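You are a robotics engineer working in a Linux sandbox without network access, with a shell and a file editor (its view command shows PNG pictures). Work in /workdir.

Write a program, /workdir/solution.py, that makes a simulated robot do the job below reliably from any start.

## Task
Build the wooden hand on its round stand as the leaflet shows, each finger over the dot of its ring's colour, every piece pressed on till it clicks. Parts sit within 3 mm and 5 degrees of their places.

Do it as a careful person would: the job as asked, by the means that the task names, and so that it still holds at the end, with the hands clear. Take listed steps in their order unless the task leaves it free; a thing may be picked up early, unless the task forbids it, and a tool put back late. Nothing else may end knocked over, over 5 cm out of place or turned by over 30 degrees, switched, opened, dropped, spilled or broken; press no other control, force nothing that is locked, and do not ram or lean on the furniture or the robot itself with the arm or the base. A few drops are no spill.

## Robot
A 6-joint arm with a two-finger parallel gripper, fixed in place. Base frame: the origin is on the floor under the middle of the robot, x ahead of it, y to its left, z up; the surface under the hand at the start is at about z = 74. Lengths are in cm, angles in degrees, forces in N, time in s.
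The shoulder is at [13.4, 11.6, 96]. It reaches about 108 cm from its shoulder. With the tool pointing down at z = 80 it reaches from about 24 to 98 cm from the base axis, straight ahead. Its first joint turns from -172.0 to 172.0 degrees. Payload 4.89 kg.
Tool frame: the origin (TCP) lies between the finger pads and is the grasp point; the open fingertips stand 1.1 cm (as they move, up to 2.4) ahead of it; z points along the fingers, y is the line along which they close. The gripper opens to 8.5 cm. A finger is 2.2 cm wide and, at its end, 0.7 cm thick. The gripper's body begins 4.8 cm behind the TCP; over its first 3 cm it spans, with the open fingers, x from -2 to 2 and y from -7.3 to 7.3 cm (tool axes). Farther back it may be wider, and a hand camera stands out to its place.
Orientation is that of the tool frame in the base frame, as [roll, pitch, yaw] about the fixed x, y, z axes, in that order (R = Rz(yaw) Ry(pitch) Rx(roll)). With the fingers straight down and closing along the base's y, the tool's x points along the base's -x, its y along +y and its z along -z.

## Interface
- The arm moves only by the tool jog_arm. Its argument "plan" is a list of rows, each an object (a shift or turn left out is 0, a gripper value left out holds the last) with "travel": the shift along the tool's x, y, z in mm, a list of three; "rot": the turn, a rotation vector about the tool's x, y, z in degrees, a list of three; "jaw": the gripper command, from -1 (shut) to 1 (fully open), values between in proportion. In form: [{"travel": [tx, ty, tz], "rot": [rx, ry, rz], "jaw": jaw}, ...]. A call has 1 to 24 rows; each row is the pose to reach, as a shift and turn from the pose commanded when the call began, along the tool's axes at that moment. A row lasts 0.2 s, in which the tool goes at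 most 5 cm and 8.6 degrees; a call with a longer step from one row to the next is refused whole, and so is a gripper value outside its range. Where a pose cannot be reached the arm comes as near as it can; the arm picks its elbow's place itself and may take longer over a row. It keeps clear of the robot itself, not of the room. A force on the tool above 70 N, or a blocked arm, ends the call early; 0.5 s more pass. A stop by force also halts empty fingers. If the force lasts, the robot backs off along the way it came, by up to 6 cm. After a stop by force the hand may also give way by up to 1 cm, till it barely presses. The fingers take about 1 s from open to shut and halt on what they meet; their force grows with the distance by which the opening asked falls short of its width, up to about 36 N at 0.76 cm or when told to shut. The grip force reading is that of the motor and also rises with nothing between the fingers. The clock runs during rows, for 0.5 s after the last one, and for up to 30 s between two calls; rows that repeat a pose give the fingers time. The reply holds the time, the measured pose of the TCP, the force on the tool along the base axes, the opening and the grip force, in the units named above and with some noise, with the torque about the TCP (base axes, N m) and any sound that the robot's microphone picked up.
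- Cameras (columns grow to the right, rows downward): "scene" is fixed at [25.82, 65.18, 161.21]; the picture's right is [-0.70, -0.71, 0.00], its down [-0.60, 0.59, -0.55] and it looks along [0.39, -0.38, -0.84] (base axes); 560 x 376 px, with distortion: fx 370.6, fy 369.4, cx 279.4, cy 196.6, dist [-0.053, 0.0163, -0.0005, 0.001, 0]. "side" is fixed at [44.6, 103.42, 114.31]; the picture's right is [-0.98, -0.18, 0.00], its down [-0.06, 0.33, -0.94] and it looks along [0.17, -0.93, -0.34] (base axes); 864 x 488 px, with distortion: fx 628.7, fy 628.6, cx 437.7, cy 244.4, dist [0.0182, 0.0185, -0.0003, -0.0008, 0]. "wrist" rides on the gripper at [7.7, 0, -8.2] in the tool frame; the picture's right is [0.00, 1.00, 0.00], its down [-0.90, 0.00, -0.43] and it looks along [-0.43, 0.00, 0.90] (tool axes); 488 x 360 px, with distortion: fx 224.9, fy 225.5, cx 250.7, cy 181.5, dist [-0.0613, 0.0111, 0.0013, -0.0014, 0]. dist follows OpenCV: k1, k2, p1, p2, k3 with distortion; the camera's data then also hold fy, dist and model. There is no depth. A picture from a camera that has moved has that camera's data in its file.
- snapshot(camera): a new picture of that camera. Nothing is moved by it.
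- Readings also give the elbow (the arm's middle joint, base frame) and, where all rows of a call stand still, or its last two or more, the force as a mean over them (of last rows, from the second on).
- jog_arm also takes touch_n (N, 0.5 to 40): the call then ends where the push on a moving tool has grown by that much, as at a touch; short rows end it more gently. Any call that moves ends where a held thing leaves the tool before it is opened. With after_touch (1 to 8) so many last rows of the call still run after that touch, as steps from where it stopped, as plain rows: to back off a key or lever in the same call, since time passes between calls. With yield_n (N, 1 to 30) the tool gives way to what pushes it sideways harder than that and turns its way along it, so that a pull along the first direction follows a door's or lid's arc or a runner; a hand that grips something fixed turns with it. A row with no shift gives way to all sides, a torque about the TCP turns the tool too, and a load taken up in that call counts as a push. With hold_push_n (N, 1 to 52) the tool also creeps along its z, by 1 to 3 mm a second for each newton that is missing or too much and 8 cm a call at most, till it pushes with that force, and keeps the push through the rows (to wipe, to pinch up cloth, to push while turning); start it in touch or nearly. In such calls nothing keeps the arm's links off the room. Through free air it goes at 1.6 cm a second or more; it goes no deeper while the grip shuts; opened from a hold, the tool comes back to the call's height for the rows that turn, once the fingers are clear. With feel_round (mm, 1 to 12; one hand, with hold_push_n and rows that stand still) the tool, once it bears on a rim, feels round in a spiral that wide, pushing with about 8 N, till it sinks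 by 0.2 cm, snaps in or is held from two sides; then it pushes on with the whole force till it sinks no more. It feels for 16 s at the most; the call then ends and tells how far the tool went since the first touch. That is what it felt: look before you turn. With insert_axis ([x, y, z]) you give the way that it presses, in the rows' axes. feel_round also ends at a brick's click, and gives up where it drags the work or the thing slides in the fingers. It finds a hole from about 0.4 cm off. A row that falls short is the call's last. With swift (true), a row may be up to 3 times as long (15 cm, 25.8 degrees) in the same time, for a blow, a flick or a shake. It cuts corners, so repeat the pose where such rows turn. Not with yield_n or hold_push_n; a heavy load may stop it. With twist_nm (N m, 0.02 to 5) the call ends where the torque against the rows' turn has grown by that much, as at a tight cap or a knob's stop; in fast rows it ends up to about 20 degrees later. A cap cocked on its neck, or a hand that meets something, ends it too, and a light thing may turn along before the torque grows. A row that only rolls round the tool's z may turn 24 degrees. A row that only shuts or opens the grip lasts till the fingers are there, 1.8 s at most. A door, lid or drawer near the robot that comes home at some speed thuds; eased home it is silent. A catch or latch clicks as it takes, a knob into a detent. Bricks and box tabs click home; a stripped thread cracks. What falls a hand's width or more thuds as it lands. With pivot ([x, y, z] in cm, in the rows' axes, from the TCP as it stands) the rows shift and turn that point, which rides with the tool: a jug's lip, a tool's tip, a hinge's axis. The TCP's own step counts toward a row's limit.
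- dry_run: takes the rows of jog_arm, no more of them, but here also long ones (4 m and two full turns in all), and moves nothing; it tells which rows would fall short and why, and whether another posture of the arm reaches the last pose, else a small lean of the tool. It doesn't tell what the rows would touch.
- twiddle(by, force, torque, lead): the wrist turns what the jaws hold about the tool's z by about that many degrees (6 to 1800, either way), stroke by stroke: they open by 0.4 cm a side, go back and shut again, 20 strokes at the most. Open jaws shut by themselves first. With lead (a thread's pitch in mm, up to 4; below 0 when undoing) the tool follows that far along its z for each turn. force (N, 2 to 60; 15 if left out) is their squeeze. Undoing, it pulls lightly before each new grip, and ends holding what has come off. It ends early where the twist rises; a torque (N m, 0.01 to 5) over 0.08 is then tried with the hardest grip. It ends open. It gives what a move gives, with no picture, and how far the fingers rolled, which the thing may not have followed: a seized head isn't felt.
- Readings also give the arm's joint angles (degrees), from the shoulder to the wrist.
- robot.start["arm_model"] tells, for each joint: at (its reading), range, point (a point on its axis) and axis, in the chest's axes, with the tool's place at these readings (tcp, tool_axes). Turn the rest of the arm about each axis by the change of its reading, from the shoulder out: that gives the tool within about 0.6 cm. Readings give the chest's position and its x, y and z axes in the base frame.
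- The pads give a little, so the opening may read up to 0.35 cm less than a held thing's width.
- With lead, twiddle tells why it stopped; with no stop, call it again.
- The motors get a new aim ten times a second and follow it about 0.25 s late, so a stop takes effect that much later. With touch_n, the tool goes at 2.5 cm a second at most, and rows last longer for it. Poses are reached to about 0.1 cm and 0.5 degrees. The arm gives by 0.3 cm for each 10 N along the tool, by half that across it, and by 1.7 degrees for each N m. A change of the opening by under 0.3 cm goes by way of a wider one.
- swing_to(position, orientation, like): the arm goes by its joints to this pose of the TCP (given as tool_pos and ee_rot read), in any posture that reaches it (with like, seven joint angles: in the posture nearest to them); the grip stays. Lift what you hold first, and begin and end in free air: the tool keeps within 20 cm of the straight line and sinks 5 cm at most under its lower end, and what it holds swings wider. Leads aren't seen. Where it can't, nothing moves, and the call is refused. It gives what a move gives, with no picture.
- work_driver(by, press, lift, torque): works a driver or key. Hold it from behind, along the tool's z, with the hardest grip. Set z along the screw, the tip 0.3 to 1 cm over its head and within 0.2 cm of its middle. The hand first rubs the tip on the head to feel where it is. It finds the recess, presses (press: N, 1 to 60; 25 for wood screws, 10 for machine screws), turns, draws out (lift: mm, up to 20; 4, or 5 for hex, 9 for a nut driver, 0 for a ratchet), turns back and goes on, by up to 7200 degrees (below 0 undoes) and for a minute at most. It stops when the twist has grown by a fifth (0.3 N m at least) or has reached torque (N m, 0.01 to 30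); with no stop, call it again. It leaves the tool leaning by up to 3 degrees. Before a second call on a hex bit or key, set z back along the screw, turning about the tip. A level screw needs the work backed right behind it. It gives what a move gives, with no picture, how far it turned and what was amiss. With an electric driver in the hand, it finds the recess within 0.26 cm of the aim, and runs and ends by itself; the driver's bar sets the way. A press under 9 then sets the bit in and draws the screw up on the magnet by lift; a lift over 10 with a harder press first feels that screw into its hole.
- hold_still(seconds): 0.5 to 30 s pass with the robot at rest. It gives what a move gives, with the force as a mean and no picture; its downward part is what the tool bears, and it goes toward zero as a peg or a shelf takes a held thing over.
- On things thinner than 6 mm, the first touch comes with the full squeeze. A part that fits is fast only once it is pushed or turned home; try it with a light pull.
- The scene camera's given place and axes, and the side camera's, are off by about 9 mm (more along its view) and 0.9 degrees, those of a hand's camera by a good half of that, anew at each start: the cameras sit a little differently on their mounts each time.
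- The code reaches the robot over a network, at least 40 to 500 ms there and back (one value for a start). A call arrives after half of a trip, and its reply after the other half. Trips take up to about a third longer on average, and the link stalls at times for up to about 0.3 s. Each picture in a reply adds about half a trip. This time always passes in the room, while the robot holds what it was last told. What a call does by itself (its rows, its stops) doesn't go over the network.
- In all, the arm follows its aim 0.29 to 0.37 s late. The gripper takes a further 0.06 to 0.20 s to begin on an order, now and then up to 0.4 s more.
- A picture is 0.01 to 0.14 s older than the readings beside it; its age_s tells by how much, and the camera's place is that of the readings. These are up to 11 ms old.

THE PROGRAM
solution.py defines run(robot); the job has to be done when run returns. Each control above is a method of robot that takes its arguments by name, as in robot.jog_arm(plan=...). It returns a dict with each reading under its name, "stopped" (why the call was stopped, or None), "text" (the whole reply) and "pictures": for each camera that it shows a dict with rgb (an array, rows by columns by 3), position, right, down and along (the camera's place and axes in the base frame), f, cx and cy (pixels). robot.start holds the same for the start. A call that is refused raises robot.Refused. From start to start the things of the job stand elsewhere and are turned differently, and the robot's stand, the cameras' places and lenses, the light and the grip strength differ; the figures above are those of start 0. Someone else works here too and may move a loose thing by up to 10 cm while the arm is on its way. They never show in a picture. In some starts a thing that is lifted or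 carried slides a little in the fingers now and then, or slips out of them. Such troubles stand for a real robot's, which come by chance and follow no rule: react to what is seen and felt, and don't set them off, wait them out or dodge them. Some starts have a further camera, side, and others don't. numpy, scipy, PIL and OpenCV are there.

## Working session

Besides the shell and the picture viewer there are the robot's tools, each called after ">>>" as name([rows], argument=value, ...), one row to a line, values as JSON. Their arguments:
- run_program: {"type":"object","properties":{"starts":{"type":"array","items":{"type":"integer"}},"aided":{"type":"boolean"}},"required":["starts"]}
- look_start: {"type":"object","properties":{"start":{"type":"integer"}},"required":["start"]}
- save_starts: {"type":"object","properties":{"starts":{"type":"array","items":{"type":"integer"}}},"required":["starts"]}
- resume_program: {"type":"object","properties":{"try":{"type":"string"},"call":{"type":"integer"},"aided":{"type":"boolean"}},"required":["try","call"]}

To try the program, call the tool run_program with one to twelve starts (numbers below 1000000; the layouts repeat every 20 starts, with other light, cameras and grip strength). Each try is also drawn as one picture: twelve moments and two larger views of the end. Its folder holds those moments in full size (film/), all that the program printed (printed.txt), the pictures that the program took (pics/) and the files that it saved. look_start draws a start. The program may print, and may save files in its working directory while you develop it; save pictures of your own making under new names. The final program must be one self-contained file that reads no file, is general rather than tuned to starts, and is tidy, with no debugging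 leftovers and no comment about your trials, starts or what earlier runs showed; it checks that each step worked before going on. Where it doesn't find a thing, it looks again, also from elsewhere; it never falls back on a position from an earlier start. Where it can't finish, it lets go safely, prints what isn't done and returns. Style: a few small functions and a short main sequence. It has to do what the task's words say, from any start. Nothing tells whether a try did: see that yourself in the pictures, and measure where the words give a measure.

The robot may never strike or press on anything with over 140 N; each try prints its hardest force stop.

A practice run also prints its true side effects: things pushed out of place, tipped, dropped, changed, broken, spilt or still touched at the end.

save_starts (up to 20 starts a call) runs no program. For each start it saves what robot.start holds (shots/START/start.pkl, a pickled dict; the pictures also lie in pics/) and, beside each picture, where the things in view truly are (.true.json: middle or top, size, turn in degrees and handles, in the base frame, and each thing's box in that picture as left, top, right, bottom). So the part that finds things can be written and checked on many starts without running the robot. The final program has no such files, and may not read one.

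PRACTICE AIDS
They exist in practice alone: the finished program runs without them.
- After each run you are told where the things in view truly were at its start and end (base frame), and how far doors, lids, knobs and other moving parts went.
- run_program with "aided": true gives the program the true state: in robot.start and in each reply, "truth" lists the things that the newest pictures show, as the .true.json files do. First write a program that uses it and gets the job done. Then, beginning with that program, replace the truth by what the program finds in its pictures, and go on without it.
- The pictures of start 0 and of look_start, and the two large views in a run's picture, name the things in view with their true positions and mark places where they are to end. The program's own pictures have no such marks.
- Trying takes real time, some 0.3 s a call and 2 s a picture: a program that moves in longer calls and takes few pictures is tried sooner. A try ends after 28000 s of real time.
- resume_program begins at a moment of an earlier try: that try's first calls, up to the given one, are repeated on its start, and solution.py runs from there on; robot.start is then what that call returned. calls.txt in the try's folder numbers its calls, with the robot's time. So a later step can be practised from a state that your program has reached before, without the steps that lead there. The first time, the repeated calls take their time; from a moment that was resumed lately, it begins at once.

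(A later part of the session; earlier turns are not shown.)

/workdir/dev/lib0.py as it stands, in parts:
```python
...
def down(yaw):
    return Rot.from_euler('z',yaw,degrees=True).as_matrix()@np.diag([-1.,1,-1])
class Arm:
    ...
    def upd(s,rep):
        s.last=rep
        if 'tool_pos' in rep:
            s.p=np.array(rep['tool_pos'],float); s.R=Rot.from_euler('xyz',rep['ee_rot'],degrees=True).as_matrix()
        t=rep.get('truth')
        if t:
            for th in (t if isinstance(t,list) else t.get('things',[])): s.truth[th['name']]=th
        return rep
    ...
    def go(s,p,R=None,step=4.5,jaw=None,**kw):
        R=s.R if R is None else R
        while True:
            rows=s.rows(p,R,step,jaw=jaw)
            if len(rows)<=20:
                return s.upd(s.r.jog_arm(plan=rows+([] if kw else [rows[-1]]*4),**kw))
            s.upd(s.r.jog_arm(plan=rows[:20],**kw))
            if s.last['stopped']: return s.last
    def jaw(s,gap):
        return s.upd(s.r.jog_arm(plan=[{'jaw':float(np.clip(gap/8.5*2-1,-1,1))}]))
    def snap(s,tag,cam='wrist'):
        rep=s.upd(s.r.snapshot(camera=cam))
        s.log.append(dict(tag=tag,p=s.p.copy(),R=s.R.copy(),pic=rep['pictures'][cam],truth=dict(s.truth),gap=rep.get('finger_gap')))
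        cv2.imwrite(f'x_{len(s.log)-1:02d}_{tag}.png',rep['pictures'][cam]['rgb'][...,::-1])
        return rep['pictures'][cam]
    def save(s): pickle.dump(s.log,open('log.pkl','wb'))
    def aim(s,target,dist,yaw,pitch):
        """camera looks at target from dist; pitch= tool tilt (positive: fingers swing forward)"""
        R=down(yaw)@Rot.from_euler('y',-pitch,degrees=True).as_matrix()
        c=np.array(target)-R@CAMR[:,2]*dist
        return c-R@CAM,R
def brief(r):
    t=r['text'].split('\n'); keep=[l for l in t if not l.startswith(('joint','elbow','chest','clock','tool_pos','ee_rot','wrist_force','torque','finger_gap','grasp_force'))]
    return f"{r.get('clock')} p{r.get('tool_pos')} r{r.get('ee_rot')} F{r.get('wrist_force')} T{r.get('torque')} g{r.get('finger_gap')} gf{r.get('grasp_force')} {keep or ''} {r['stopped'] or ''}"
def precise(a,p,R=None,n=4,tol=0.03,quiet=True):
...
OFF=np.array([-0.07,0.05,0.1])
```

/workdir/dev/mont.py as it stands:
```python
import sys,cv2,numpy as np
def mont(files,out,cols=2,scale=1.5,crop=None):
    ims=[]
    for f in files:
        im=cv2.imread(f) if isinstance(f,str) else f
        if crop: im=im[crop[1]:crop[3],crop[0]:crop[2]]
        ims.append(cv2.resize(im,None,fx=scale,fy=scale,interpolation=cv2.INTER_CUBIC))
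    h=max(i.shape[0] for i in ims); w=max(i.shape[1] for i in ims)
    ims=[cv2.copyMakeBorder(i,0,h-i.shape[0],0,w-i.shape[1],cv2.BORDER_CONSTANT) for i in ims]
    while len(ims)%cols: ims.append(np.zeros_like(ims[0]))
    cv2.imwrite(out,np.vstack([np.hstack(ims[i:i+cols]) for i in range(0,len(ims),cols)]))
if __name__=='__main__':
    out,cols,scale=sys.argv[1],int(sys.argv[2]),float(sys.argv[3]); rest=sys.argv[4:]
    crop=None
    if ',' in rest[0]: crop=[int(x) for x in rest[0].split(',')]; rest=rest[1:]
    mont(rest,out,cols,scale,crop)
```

```bash
cd /workdir; cut -c1-700 runs/007*/printed.txt | head -22
```

```text
still [61.97, 35.84, 94.97] [179.8, -0.1, 90.0]
still [61.97, 35.84, 94.96] [179.8, -0.1, 90.0]
still [61.97, 35.84, 94.96] [179.8, -0.1, 90.0]
[0, 0, -1] 1 [0.08 0.04 0.06] [0.07 0.04 0.08] [179.8, -0.1, 90.0]
[0, 0, -1] 1 [-0.05  0.    0.05] [-0.05  0.    0.06] [179.8, -0.1, 90.0]
[0.05, 0, 0] 1 [0.03 0.04 0.07] [0.03 0.04 0.07] [179.8, -0.1, 90.0]
[0.05, 0, 0] 1 [0.02 0.05 0.07] [0.01 0.05 0.08] [179.8, -0.1, 90.0]
[0.05, 0, 0] 1 [-0.03  0.05  0.08] [-0.04  0.05  0.08] [179.8, -0.1, 90.0]
[0.05, 0, 0] 1 [0.04 0.07 0.08] [0.04 0.07 0.08] [179.8, -0.1, 90.0]
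[0.05, 0, 0] 1 [0.02 0.18 0.02] [0.02 0.16 0.03] [179.8, -0.1, 90.0]
[-0.05, 0, 0] 1 [0.07 0.17 0.03] [0.07 0.16 0.03] [179.8, -0.1, 90.0]
[-0.05, 0, 0] 1 [0.02 0.14 0.  ] [0.02 0.14 0.  ] [179.8, -0.1, 90.0]
[-0.05, 0, 0] 1 [-0.03  0.09  0.  ] [-0.03  0.09  0.  ] [179.8, -0.1, 90.0]
[-0.05, 0, 0] 1 [0.02 0.09 0.  ] [0.02 0.09 0.  ] [179.8, -0.1, 90.0]
[-0.05, 0, 0] 1 [-0.01  0.07  0.02] [-0.01  0.07  0.02] [179.8, -0.1, 90.0]
[-0.05, 0, 0] 1 [0.01 0.15 0.03] [0.01 0.15 0.03] [179.8, -0.1, 90.0]
[0, 0.05, 0] 1 [0.01 0.1  0.03] [0.01 0.1  0.03] [179.8, -0.1, 90.0]
[0, 0.05, 0] 1 [-0.03  0.17  0.03] [-0.03  0.16  0.03] [179.8, -0.1, 90.0]
[0, 0.05, 0] 1 [-0.03  0.12  0.03] [-0.03  0.11  0.03] [179.8, -0.1, 90.0]
[0, 0.05, 0] 1 [0.   0.17 0.02] [0.   0.15 0.03] [179.8, -0.1, 90.0]
[0, 0.05, 0] 1 [0.   0.21 0.04] [0.01 0.18 0.04] [179.8, -0.1, 90.0]
[0, -0.05, 0] 1 [0.01 0.23 0.04] [0.01 0.23 0.04] [179.8, -0.1, 90.0]
```

```bash
cd /workdir; python3 - <<'EOF'
s=open('dev/lib0.py').read()
s=s.replace("""    t=r['text'].split('\\n'); keep=[l for l in t if not l.startswith(('joint',""","""    t=r['text'].split('\\n'); keep=[l[:110] for l in t if not l.startswith(('mean force','stopped in row','joint',""").replace("{r['stopped'] or ''}","{(r['stopped'] or '')[:60]}").replace(" T{r.get('torque')}","").replace(" gf{r.get('grasp_force')}","").replace("p{r.get('tool_pos')} r{r.get('ee_rot')} ","")
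open('dev/lib0.py','w').write(s)
EOF
cat dev/lib0.py > solution.py; cat >> solution.py <<'EOF'
def rz(a): return Rot.from_euler('z',a,degrees=True).as_matrix()
def run(robot):
    a=Arm(robot)
    def fine(p,R):
        a.go(p,R)
        for k in range(5):
            e=np.array(p)-a.p
            if np.linalg.norm(e[:2])<0.05: break
            a.upd(robot.jog_arm(plan=[{'travel':(a.R.T@e*7).tolist()}]))
    def touch(d,n=3):
        ax=a.R.T@[0,0,-1.]
        return a.upd(robot.jog_arm(plan=[{'travel':(ax*k*1.5).tolist()} for k in range(1,int(d/0.15)+1)],touch_n=n))
    def inhand(name,tag):
        a.snap(name+'_'+tag); t=a.truth[name]
        print('   inhand',tag,(a.R.T@(np.array(t['centre'])+OFF-a.p)).round(2),t['yaw'],t['tilt'],a.log[-1]['gap'],a.last.get('clock'))
    def base(name):
        t=a.truth[name]; c=np.array(t['centre'])+OFF; c[2]=t['foot_top_z'][0]+OFF[2]
        return c+rz(t['yaw'])@[{'wooden palm':1.1,'wooden thumb':.43}.get(name,0),0,0],t['yaw']
    def job(name,off,tilt,ydiff,goal,offs,pre,H):
        b,yaw=base(name)
        a.go([*b[:2],H],down(0),jaw=pre/8.5*2-1); a.snap('look'); b,yaw=base(name)
        if ydiff is None: yaw=-90
        T=Rot.from_euler('y',-tilt,degrees=True).as_matrix()
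        R=down(yaw)@T; R2=down(-90)@T; o=rz(yaw)@off
        a.go([*(b+o)[:2],H],R); a.go(b+o+[0,0,3],R); fine(b+o,R)
        print(name,'close',brief(a.jaw(0)))
        held=a.R.T@(b-a.p); inhand(name,'closed')
        def ok(r):
            if r['stopped'] or r['finger_gap']<0.5: print('   LOST',r['text']); a.snap('lost'); a.snap('lost','scene'); print(a.truth[name]); return False
            return True
        if not ok(a.go(a.p+[0,0,2],step=1)): return False
        if not ok(a.go([*a.p[:2],H])): return False
        inhand(name,'lifted')
        t=goal-R2@held
        if not ok(a.go([*t[:2],H],R2)): return False
        for o in offs:
            fine(t+[*o,1.5],R2); p0=a.p-t
            r=touch(2.0,2); print('  probe',p0.round(2),(a.p-t).round(2),brief(r))
            if 'snap' in r['text']: break
            a.go(a.p*[1,1,0]+[0,0,t[2]+1.5])
        else:
            fine(t+[0,0,1.5],R2); inhand(name,'over')
            if not ok(a.last|{'stopped':None,'finger_gap':a.log[-1]['gap'] or 1}): return False
            r=touch(2.0,2); print('  touch',(a.p-t).round(2),brief(r))
        if 'snap' not in r['text']:
            kw=dict(feel_round=3) if (a.p-t)[2]>0.5 else {}
            r=a.upd(robot.jog_arm(plan=[{}]*10,hold_push_n=12,insert_axis=(a.R.T@[0,0,-1.]).tolist(),**kw)); print('  push',kw,(a.p-t).round(2),brief(r))
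        inhand(name,'on')
        print('  open',brief(a.jaw(pre)))
        a.go(a.p-a.R[:,2]*4); a.go([*a.p[:2],max(H,a.p[2])]); a.snap(name+'_after')
        print('  ',[(a.truth[k]['centre'],a.truth[k]['yaw'],a.truth[k]['tilt'],a.truth[k]['foot_top_z']) for k in a.truth if name in k or 'stand' in k])
        return True
    a.go([58,33,100],down(0)); a.snap('look')
    def S(): return np.array([*a.truth['round hand stand']['centre'][:2],76.6])+OFF
    try:
        assert job('wooden wrist',[0,0,6.1],0,None,S(),[(0,.13)],5,92)
        assert job('wooden palm',[0,0,6.2],0,0,S()+[0,0,4.7],[(.25,0),(.15,0)],5,92)
        for nm,L,x,offs in (('black',7.5,-.95,[(.2,0),(.1,0)]),('green',6.9,.95,[(0,.15)]),('red',6.6,-2.85,[]),('blue',5.3,2.85,[])):
            P,yaw=base('wooden palm')
            assert job(nm+'-ringed finger',[0,0,L-1.0],0,None,P+rz(yaw)@[x,0,7.2],offs,3.5,103)
        P,yaw=base('wooden palm')
        assert job('wooden thumb',[-1.25,0,4.2],20,0,P+rz(yaw)@[-4.9,0,2.3],[],3.5,100)
        for yaw,pitch in [(-90,30),(-45,30),(0,30),(0,0),(45,30),(90,30)]:
            p,R=a.aim(S()+[0,0,12],22,yaw,pitch); p[2]=max(p[2],99); a.go(p,R); a.snap('final')
    except AssertionError: pass
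    a.save()
EOF
```

```text
(no output)
```

>>> run_program(starts=[9,5,16], aided=true)

```text
start 9: the program ran to its end; ended at 332 s after 214 calls; force stops 0; side effects: none; picture: runs/008_start9/film.png
truly, at the start (base frame, cm): wooden wrist middle [64.0, 66.2, 77.7], turned -85.0 degrees; wooden palm middle [49.4, 12.7, 78.9], turned -82.0 degrees; black-ringed finger middle [51.5, 51.5, 78.5], turned -90.0 degrees; green-ringed finger middle [51.5, 22.5, 78.2], turned -90.0 degrees; red-ringed finger middle [58.0, 15.5, 78.1], turned -90.0 degrees; blue-ringed finger middle [69.7, 51.3, 77.4], turned 68.0 degrees; wooden thumb middle [66.1, 38.9, 77.4], turned -83.0 degrees; round hand stand middle [55.0, 36.5, 76.3], turned -90.0 degrees; wooden hand drawing board middle [60.0, 36.5, 74.9], turned -90.0 degrees; wooden hand leaflet middle [87.8, 34.4, 87.3], turned -89.0 degrees
truly, at the end (base frame, cm): wooden wrist middle [54.8, 36.7, 79.6], turned -82.0 degrees; wooden palm middle [54.7, 37.8, 85.4], turned -87.0 degrees; black-ringed finger middle [54.8, 37.6, 92.3], turned -88.0 degrees; green-ringed finger middle [54.8, 35.7, 92.0], turned -87.0 degrees; red-ringed finger middle [54.7, 39.5, 91.8], turned -87.0 degrees; blue-ringed finger middle [54.9, 33.8, 91.2], turned 71.0 degrees; wooden thumb middle [64.6, 46.3, 75.6], turned -58.0 degrees; round hand stand middle [54.8, 36.7, 76.3], turned -87.0 degrees; wooden hand drawing board middle [60.0, 36.5, 74.9], turned -90.0 degrees; wooden hand leaflet middle [87.8, 34.4, 87.3], turned -89.0 degrees
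  inhand over [ 0.   -0.03  2.37] -90.0 1 None None
  touch [-0.03  0.04  0.65] 178.4 F[1.2, -0.6, -0.7] g1.44  stopped in row 8: the force on the tool changed by as much a
  push {'feel_round': 3} [0.05 0.03 0.04] 180.8 F[0.1, -0.3, 1.2] g1.44 ['the tool went since the first touch: [0.05, -0.04, -0.07]', 'heard: snap'] stopped in row 10: it sank and bears again, or is held from 
   inhand on [ 0.03 -0.06  2.39] -90.0 0 None None
  open 182.3 F[-0.2, 0.2, 0.4] g3.5  
   [([55.0, 35.5, 92.0], -90.0, 0, [88.5, 95.4]), ([55.0, 36.5, 76.3], -90.0, 0, [74.8, 77.8])]
red-ringed finger close 200.1 F[0.2, 0.5, 0.6] g1.44  
   inhand closed [ 0.03 -0.11  2.26] -90.0 1 None None
   inhand lifted [ 0.05 -0.11  2.28] -90.0 1 None None
   inhand over [ 0.01 -0.1   2.28] -90.0 1 None None
  touch [-0.02 -0.02 -0.  ] 215.7 F[0.9, 1.2, -1.8] g1.44 ['heard: snap'] stopped in row 12: the force on the tool changed by as much 
   inhand on [-0.01 -0.    2.26] -90.0 1 None None
  open 217.2 F[-0.4, -0.8, -0.1] g3.51  
   [([55.0, 39.3, 91.8], -90.0, 0, [88.5, 95.1]), ([55.0, 36.5, 76.3], -90.0, 0, [74.8, 77.8])]
blue-ringed finger close 239.6 F[-0.4, 0.8, 1.2] g1.51  
   inhand closed [-0.06 -0.09  1.71] 69.0 2 None None
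   inhand lifted [-0.07 -0.07  1.72] 69.0 2 None None
   inhand over [-0.03 -0.09  1.72] 68.0 2 None None
  touch [-0.08  0.02  0.78] 253.3 F[0.7, 0.0, -0.6] g1.51  stopped in row 8: the force on the tool changed by as much a
  push {'feel_round': 3} [ 0.03 -0.01  0.02] 255.6 F[0.6, 0.6, 1.9] g1.51 ['the tool went since the first touch: [0.05, -0.04, -0.08]', 'heard: snap'] stopped in row 9: it sank and bears again, or is held from t
   inhand on [-0.09 -0.11  1.73] 69.0 2 None None
  open 257.1 F[0.2, 0.6, 0.9] g3.51  
   [([55.0, 33.6, 91.2], 68.0, 0, [88.5, 93.8]), ([55.0, 36.5, 76.3], -90.0, 0, [74.8, 77.8])]
wooden thumb close 276.3 F[1.0, 0.3, 1.4] g1.63  
   inhand closed [-0.3  -0.06  1.89] -84.0 0 None None
   inhand lifted [-0.23 -0.03  1.81] -84.0 0 None None
   inhand over [-0.25 -0.11  1.9 ] -90.0 0 None None
  touch [-0.07  0.02  1.13] 292.0 F[-0.5, -0.7, 0.6] g1.68  stopped in row 5: the force on the tool changed by as much a
  push {'feel_round': 3} [-0.05  0.16  1.12] 309.6 F[2.5, -0.9, 10.1] g1.68 ['the tool went since the first touch: [-0.02, 0.13, 0.02]'] 
   inhand on [-0.27 -0.1   1.9 ] -85.0 1 None None
  open 311.6 F[0.5, -0.7, 1.1] g3.49  
   [([64.6, 46.3, 75.6], -58.0, 90, [74.6, 76.7]), ([54.8, 36.7, 76.3], -87.0, 0, [74.8, 77.8])]

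start 5: the program ran to its end; ended at 296 s after 195 calls; force stops 0; side effects: none; picture: runs/008_start5/film.png
truly, at the start (base frame, cm): wooden wrist middle [64.7, 50.1, 77.7], turned -144.0 degrees; wooden palm middle [57.4, 44.2, 78.9], turned -109.0 degrees; black-ringed finger middle [51.5, 46.5, 78.5], turned -90.0 degrees; green-ringed finger middle [51.5, 17.5, 78.2], turned -90.0 degrees; red-ringed finger middle [58.0, 10.5, 78.1], turned -90.0 degrees; blue-ringed finger middle [47.2, 39.3, 77.4], turned -142.0 degrees; wooden thumb middle [66.0, 43.3, 77.4], turned 13.0 degrees; round hand stand middle [55.0, 31.5, 76.3], turned -90.0 degrees
truly, at the end (base frame, cm): wooden wrist middle [55.0, 31.6, 79.6], turned -144.0 degrees; wooden palm middle [55.0, 32.7, 85.4], turned -90.0 degrees; black-ringed finger middle [55.0, 32.5, 92.3], turned -88.0 degrees; green-ringed finger middle [55.0, 30.6, 92.0], turned -89.0 degrees; red-ringed finger middle [54.9, 34.4, 91.8], turned -89.0 degrees; blue-ringed finger middle [55.0, 28.7, 91.2], turned -141.0 degrees; wooden thumb middle [66.0, 43.3, 77.4], turned 13.0 degrees; wooden hand drawing board middle [60.0, 31.5, 74.9], turned -90.0 degrees; round hand stand middle [55.0, 31.6, 76.3], turned -90.0 degrees; wooden hand leaflet middle [87.7, 30.7, 87.3], turned -91.0 degrees
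 by as much a
   inhand over [ 0.07 -0.06  2.56] -89.0 1 None None
  touch [-0.03 -0.08  0.03] 189.2 F[0.8, -0.2, -1.1] g1.44 ['heard: snap'] stopped in row 12: the force on the tool changed by as much 
   inhand on [ 0.04 -0.11  2.49] -89.0 0 None None
  open 190.7 F[0.3, -0.4, 0.3] g3.53  
   [([55.0, 30.6, 92.0], -89.0, 0, [88.5, 95.4]), ([55.0, 31.5, 76.3], -90.0, 0, [74.8, 77.8])]
red-ringed finger close 209.9 F[0.8, -1.1, 0.8] g1.45  
   inhand closed [ 0.03 -0.09  2.25] -90.0 2 None None
   inhand lifted [ 0.09 -0.03  2.26] -90.0 2 None None
   inhand over [-0.02 -0.07  2.19] -89.0 2 None None
  touch [-0.   -0.07  0.83] 226.4 F[-0.1, -0.4, -0.5] g1.45  stopped in row 7: the force on the tool changed by as much a
  push {'feel_round': 3} [ 0.05 -0.06 -0.03] 228.7 F[0.5, -0.9, 0.1] g1.45 ['the tool went since the first touch: [0.07, -0.02, -0.1]', 'heard: snap'] stopped in row 9: it sank and bears again, or is held from t
   inhand on [ 0.05 -0.05  2.22] -89.0 0 None None
  open 230.2 F[0.4, -0.3, -0.3] g3.51  
   [([55.0, 34.4, 91.8], -89.0, 0, [88.5, 95.1]), ([55.0, 31.5, 76.3], -90.0, 0, [74.8, 77.8])]
blue-ringed finger close 251.6 F[0.0, 1.1, 0.2] g1.51  
   inhand closed [ 0.03 -0.02  1.56] -141.0 1 None None
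   inhand lifted [ 0.05 -0.11  1.6 ] -141.0 1 None None
   inhand over [ 0.03 -0.09  1.6 ] -141.0 1 None None
  touch [-0.01 -0.1   0.04] 268.4 F[2.1, -0.3, -1.9] g1.51 ['heard: snap'] stopped in row 12: the force on the tool changed by as much 
   inhand on [ 0.07 -0.12  1.6 ] -141.0 1 None None
  open 269.9 F[-1.2, -0.8, 0.1] g3.53  
   [([55.0, 28.7, 91.2], -141.0, 0, [88.5, 93.8]), ([55.0, 31.5, 76.3], -90.0, 0, [74.8, 77.8])]
wooden thumb close 293.6 F[0.3, 0.4, 0.7] g0.02 ['hardest press of base, trunk or arm so far: 70 N', 'stops so far: 4'] 
   inhand closed [2.   0.91 4.8 ] 13.0 0 None None
   LOST clock: 295.9
tool_pos: [65.86, 42.22, 84.62]
ee_rot: [178.1, 25.6, -168.5]
wrist_force: [-0.2, 0.4, 0.3]
mean force: [-0.2, -0.04, -0.11]
torque: [-0.04, -0.01, -0.01]
finger_gap: 0.02
grasp_force: 16.3
joint angles: [26.1, 36.7, 0.0, 98.6, 160.6, 94.4, 13.2]
elbow: [28.25, 11.72, 130.37]
joints allow a turn about the tool's z of: [160.0, -180.0]
chest position: [0.01, 0.0, 96.0]
chest axes: [[1.0, 0.0, 0.0], [0.0, 1.0, 0.0], [0.0, 0.0, 1.0]]
hardest press of base, trunk or arm so far: 70 N
stops so far: 4
{'name': 'wooden thumb', 'centre': [66.0, 43.3, 77.4], 'size': [2.7, 1.8, 5.3], 'yaw': 13.0, 'tilt': 0, 'foot_top_z': [74.8, 80.1]}

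start 16: the program crashed; ended at 79 s after 47 calls; force stops 0; side effects: hand palm is still touched; picture: runs/008_start16/film.png
truly, at the start (base frame, cm): wooden wrist middle [44.7, 43.6, 76.9], turned 166.0 degrees; wooden palm middle [73.2, 21.2, 78.9], turned 126.0 degrees; black-ringed finger middle [56.5, 51.5, 78.5], turned -90.0 degrees; green-ringed finger middle [56.5, 22.5, 78.2], turned -90.0 degrees; red-ringed finger middle [63.0, 15.5, 78.1], turned -90.0 degrees; blue-ringed finger middle [42.0, 38.2, 76.6], turned 145.0 degrees; wooden thumb middle [66.3, 58.9, 77.4], turned -171.0 degrees; round hand stand middle [60.0, 36.5, 76.3], turned -90.0 degrees
truly, at the end (base frame, cm): wooden wrist middle [60.0, 36.5, 79.6], turned 167.0 degrees; wooden palm middle [67.8, 29.4, 89.6], turned -170.0 degrees; black-ringed finger middle [56.5, 51.5, 78.5], turned -90.0 degrees; green-ringed finger middle [56.5, 22.5, 78.2], turned -90.0 degrees; red-ringed finger middle [63.0, 15.5, 78.1], turned -90.0 degrees; blue-ringed finger middle [42.0, 38.2, 76.6], turned 145.0 degrees; wooden thumb middle [66.3, 58.9, 77.4], turned -171.0 degrees; round hand stand middle [60.0, 36.5, 76.3], turned -90.0 degrees; wooden hand drawing board middle [65.0, 36.5, 74.9], turned -90.0 degrees; wooden hand leaflet middle [91.6, 39.5, 87.3], turned -90.0 degrees
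wooden wrist close 17.9 F[0.0, 0.3, -0.1] g2.92  
   inhand closed [-0.05 -0.09  3.11] 167.0 0 None None
   inhand lifted [-0.01 -0.04  3.21] 167.0 0 None None
  probe [-0.02  0.14  1.48] [-0.08  0.11  1.21] 30.8 F[1.1, -0.1, 0.5] g2.92  stopped in row 4: the force on the tool changed by as much a
   inhand over [ 0.05 -0.05  3.12] 167.0 0 None None
  touch [-0.   -0.02  1.13] 41.6 F[-0.8, -0.7, -1.0] g2.92  stopped in row 6: the force on the tool changed by as much a
  push {'feel_round': 3} [ 0.06 -0.03  0.02] 44.2 F[-0.1, -0.8, 1.2] g2.92 ['the tool went since the first touch: [0.0, -0.06, -0.07]', 'heard: snap'] stopped in row 10: it sank and bears again, or is held from 
   inhand on [-0.01 -0.07  3.13] 167.0 0 None None
  open 46.2 F[-0.7, 0.4, -0.1] g5.02  
   [([60.0, 36.5, 79.6], 167.0, 0, [76.6, 82.5]), ([60.0, 36.5, 76.3], -90.0, 0, [74.8, 77.8])]
wooden palm close 69.6 F[-0.4, -0.1, 0.5] g2.41  
   inhand closed [1.07 0.02 2.02] 126.0 0 None None
   inhand lifted [1.13 0.04 1.97] 126.0 1 None None
Traceback (most recent call last):
  File "solution.py", line 113, in run
    assert job('wooden palm',[0,0,6.2],0,0,S()+[0,0,4.7],[(.25,0),(.15,0)],5,92)
           ~~~^^^^^^^^^^^^^^^^^^^^^^^^^^^^^^^^^^^^^^^^^^^^^^^^^^^^^^^^^^^^^^^^^^
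  File "solution.py", line 93, in job
    fine(t+[*o,1.5],R2); p0=a.p-t
    ~~~~^^^^^^^^^^^^^^^
  File "solution.py", line 65, in fine
    a.upd(robot.jog_arm(plan=[{'travel':(a.R.T@e*7).tolist()}]))
          ~~~~~~~~~~~~~^^^^^^^^^^^^^^^^^^^^^^^^^^^^^^^^^^^^^^^^
Refused: row 1 steps farther than a row can; nothing moved
```

```bash
cd /workdir; ls runs
```

```text
002_start7
003_start7
004_start13
005_start13
006_start13
007_start2
008_start16
008_start5
008_start9
```

```bash
cd /workdir; for s in 9 5; do grep -h -E "close |probe|touch|push" runs/008_start$s/printed.txt | grep -v inhand | sed -e 's/stopped in row.*//' -e "s/the tool went since the first touch//" | cut -c1-130 | head -19; done; python3 dev/mont.py v/a.png 3 1.05 runs/008_start9/x_*thumb_{over,on}* runs/008_start9/x_*green*_over* runs/008_start9/x_*final*
```

```text
wooden wrist close 19.7 F[-0.4, -0.3, 0.0] g2.87  
  probe [-0.02  0.11  1.48] [-0.01  0.06  1.03] 31.6 F[-0.4, 0.1, -1.1] g2.87  
  touch [ 0.05 -0.03  1.02] 41.8 F[-0.5, 1.1, -1.0] g2.87  
  push {'feel_round': 3} [0.   0.   0.02] 44.1 F[-0.3, 0.8, 2.1] g2.87 [': [-0.05, 0.03, -0.08]', 'heard: snap'] 
wooden palm close 67.7 F[-0.3, -0.4, 0.3] g2.41  
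  probe [0.27 0.05 1.43] [0.25 0.04 1.14] 82.7 F[-1.1, 0.4, -0.4] g2.41  
  probe [ 0.16 -0.02  1.5 ] [ 0.1  -0.02  0.69] 88.5 F[0.1, 0.3, -0.6] g2.41  
  touch [-0.02  0.05  1.1 ] 94.8 F[0.2, 0.0, -0.3] g2.41  
  push {'feel_round': 3} [ 0.13  0.03 -0.02] 97.5 F[0.7, 0.0, 0.8] g2.41 [': [0.06, -0.03, -0.08]', 'heard: snap'] 
black-ringed finger close 117.6 F[-0.6, 0.8, 0.1] g1.4  
  probe [ 0.2  -0.03  1.48] [0.16 0.06 1.01] 129.4 F[0.5, -0.1, 0.4] g1.4  
  probe [ 0.09 -0.05  1.47] [-0.   -0.01  0.02] 136.0 F[-0.7, 0.8, -0.2] g1.4 ['heard: snap'] 
green-ringed finger close 155.1 F[0.4, 0.5, 1.2] g1.44  
  probe [-0.03  0.18  1.44] [-0.06  0.26  1.01] 167.8 F[-0.1, -0.6, -0.2] g1.44  
  touch [-0.03  0.04  0.65] 178.4 F[1.2, -0.6, -0.7] g1.44  
  push {'feel_round': 3} [0.05 0.03 0.04] 180.8 F[0.1, -0.3, 1.2] g1.44 [': [0.05, -0.04, -0.07]', 'heard: snap'] 
red-ringed finger close 200.1 F[0.2, 0.5, 0.6] g1.44  
  touch [-0.02 -0.02 -0.  ] 215.7 F[0.9, 1.2, -1.8] g1.44 ['heard: snap'] 
blue-ringed finger close 239.6 F[-0.4, 0.8, 1.2] g1.51  
wooden wrist close 16.2 F[-0.1, -0.1, -0.3] g2.97  
  probe [-0.04  0.13  1.57] [-0.1   0.19  1.18] 29.6 F[-0.7, 0.0, -0.2] g2.97  
  touch [ 0.08  0.   -0.01] 39.1 F[2.4, 1.2, -2.7] g2.97 ['heard: snap'] 
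wooden palm close 60.0 F[-0.1, -0.3, 0.6] g2.4  
  probe [ 0.25 -0.04  1.56] [ 0.29 -0.17  1.22] 72.6 F[-0.1, 0.2, -0.6] g2.4  
  probe [ 0.11 -0.01  1.52] [ 0.11 -0.    1.06] 80.5 F[-0.5, -0.2, -0.4] g2.4  
  touch [0.05 0.03 0.  ] 87.1 F[1.9, 1.7, -1.5] g2.4 ['heard: snap'] 
black-ringed finger close 110.8 F[-0.7, 0.9, 0.0] g1.44  
  probe [ 0.19 -0.02  1.47] [ 0.29 -0.02  1.  ] 122.8 F[0.3, -0.5, 0.4] g1.44  
  probe [0.1  0.04 1.52] [0.14 0.07 1.01] 128.0 F[-0.2, 0.3, 0.5] g1.44  
  touch [0.02 0.09 1.03] 134.2 F[-0.2, 0.5, 0.3] g1.44  
  push {'feel_round': 3} [ 0.21 -0.11 -0.3 ] 147.0 F[-0.9, -0.7, 1.1] g1.44 [': [0.19, -0.22, -1.32]', 'heard: snap'] 
green-ringed finger close 168.1 F[-0.5, 0.0, 0.3] g1.44  
  probe [0.02 0.17 1.54] [0.09 0.18 1.01] 181.5 F[-0.5, 0.0, 0.7] g1.44  
  touch [-0.03 -0.08  0.03] 189.2 F[0.8, -0.2, -1.1] g1.44 ['heard: snap'] 
red-ringed finger close 209.9 F[0.8, -1.1, 0.8] g1.45  
  touch [-0.   -0.07  0.83] 226.4 F[-0.1, -0.4, -0.5] g1.45  
  push {'feel_round': 3} [ 0.05 -0.06 -0.03] 228.7 F[0.5, -0.9, 0.1] g1.45 [': [0.07, -0.02, -0.1]', 'heard: snap'] 
blue-ringed finger close 251.6 F[0.0, 1.1, 0.2] g1.51  
```

View /workdir/v/a.png

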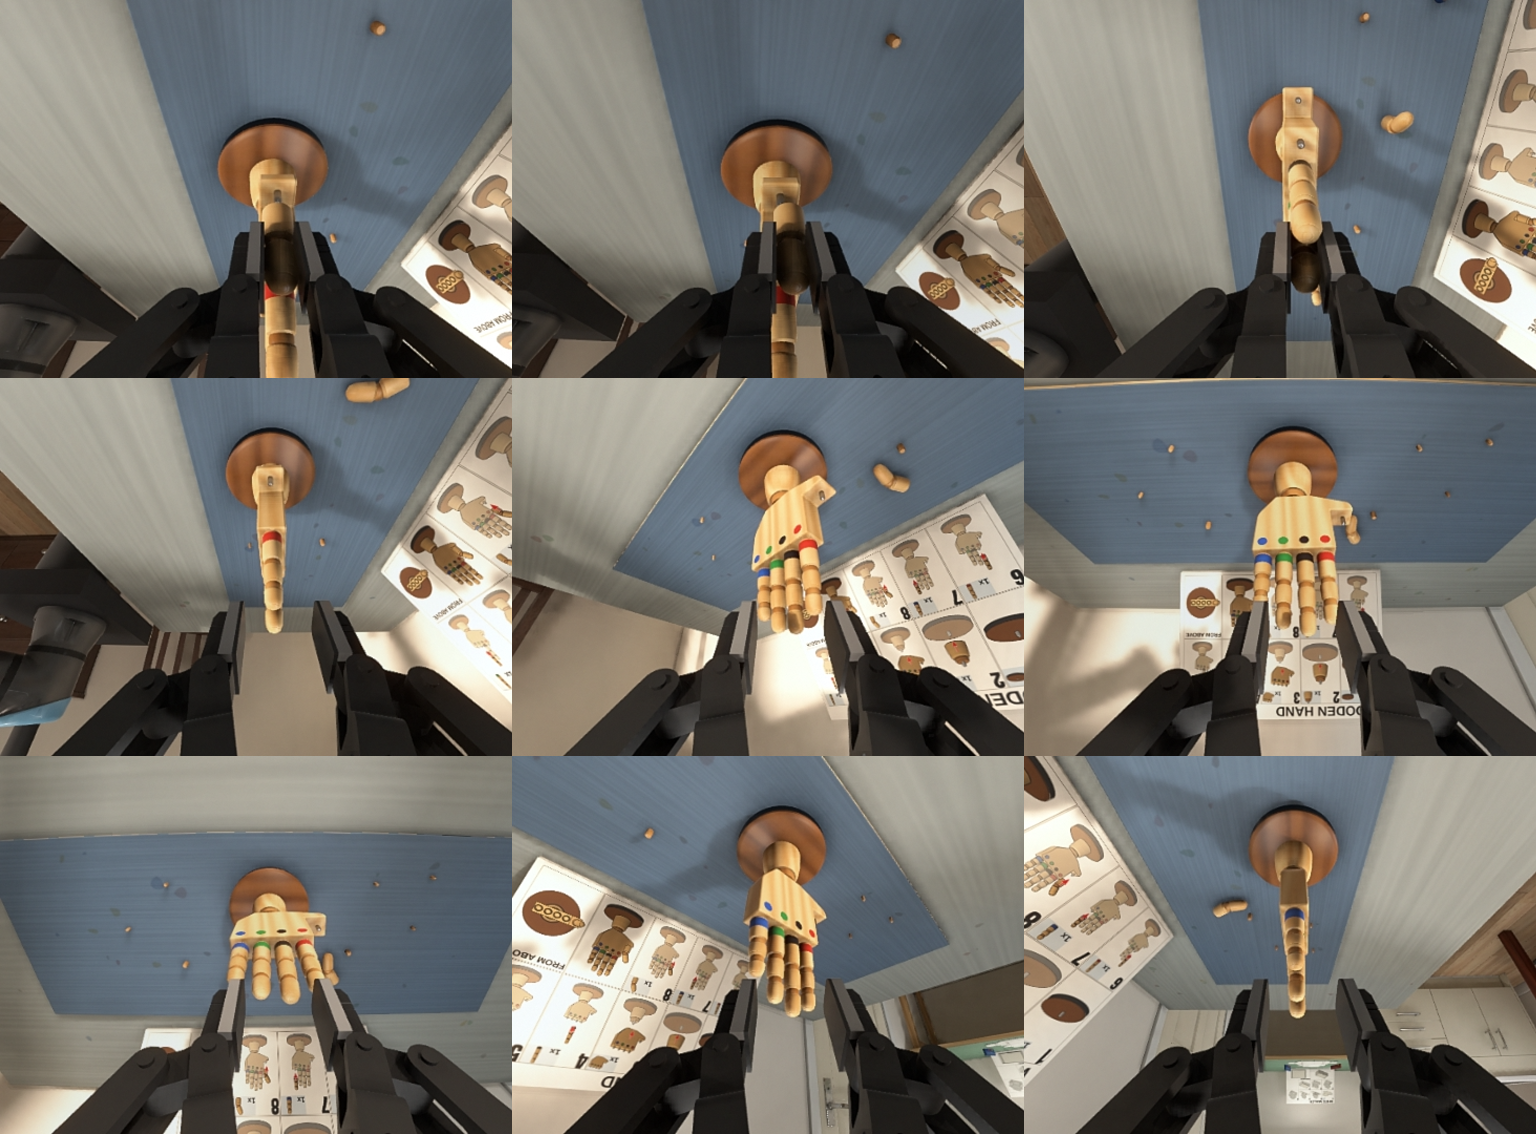

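```bash
cd /workdir; cat dev/lib0.py > solution.py; cat >> solution.py <<'EOF'
def rz(a): return Rot.from_euler('z',a,degrees=True).as_matrix()
def run(robot):
    a=Arm(robot)
    def base(name):
        t=a.truth[name]; c=np.array(t['centre'])+OFF; c[2]=t['foot_top_z'][0]+OFF[2]
        return c+rz(t['yaw'])@[{'wooden palm':1.1,'wooden thumb':.43}.get(name,0),0,0],t['yaw']
    def job(name,h,pre):
        b,yaw=base(name); b0=b
        if np.hypot(*b[:2])>92: return
        a.go([*b[:2],94],down(0),jaw=pre/8.5*2-1); a.snap(name+'_look'); b,yaw=base(name)
        if np.linalg.norm(b-b0)>0.3: print('MOVED',name,b0,b)
        y=(yaw+90)%180-90 if 'palm' in name else 0
        R=down(y); a.go([*b[:2],94],R); a.go(b+[0,0,h],R,step=2.5)
        r=a.jaw(0); out=[]
        def inhand(tag):
            a.snap(name+'_'+tag); t=a.truth[name]
            out.append((*(a.R.T@(np.array(t['centre'])-a.p)).round(2),t['tilt']))
        inhand('closed'); p0=a.p.copy()
        for p,R2 in (([*b[:2],95],R),([55,30,95],down(0)),([*b[:2],95],R),(p0+[0,0,1.5],R)):
            r=a.go(p,R2)
            if r['stopped'] or r['finger_gap']<0.5:
                print(name,'LOST',len(out),brief(r),r['tool_pos'],r['stopped']); a.jaw(8.5); a.snap('lost'); a.snap('lost','scene'); t=a.truth[name]; print('  ',t['centre'],t['tilt']); break
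            inhand('carry')
        else:
            a.upd(robot.jog_arm(plan=[{'travel':[0,0,k*3]} for k in range(1,8)],touch_n=3)); a.jaw(pre); a.go([*b[:2],94])
        o=np.array(out); d=o-o[0]
        print(name,'steady' if abs(d[:,:3]).max()<0.16 and abs(d[:,3]).max()<3 else ('SLID',o.tolist()))
    job('wooden wrist',6.1,5); job('wooden palm',6.2,4); job('red-ringed finger',5.6,3.5); job('green-ringed finger',5.9,3.5)
    a.save()
EOF
```

```text
(no output)
```

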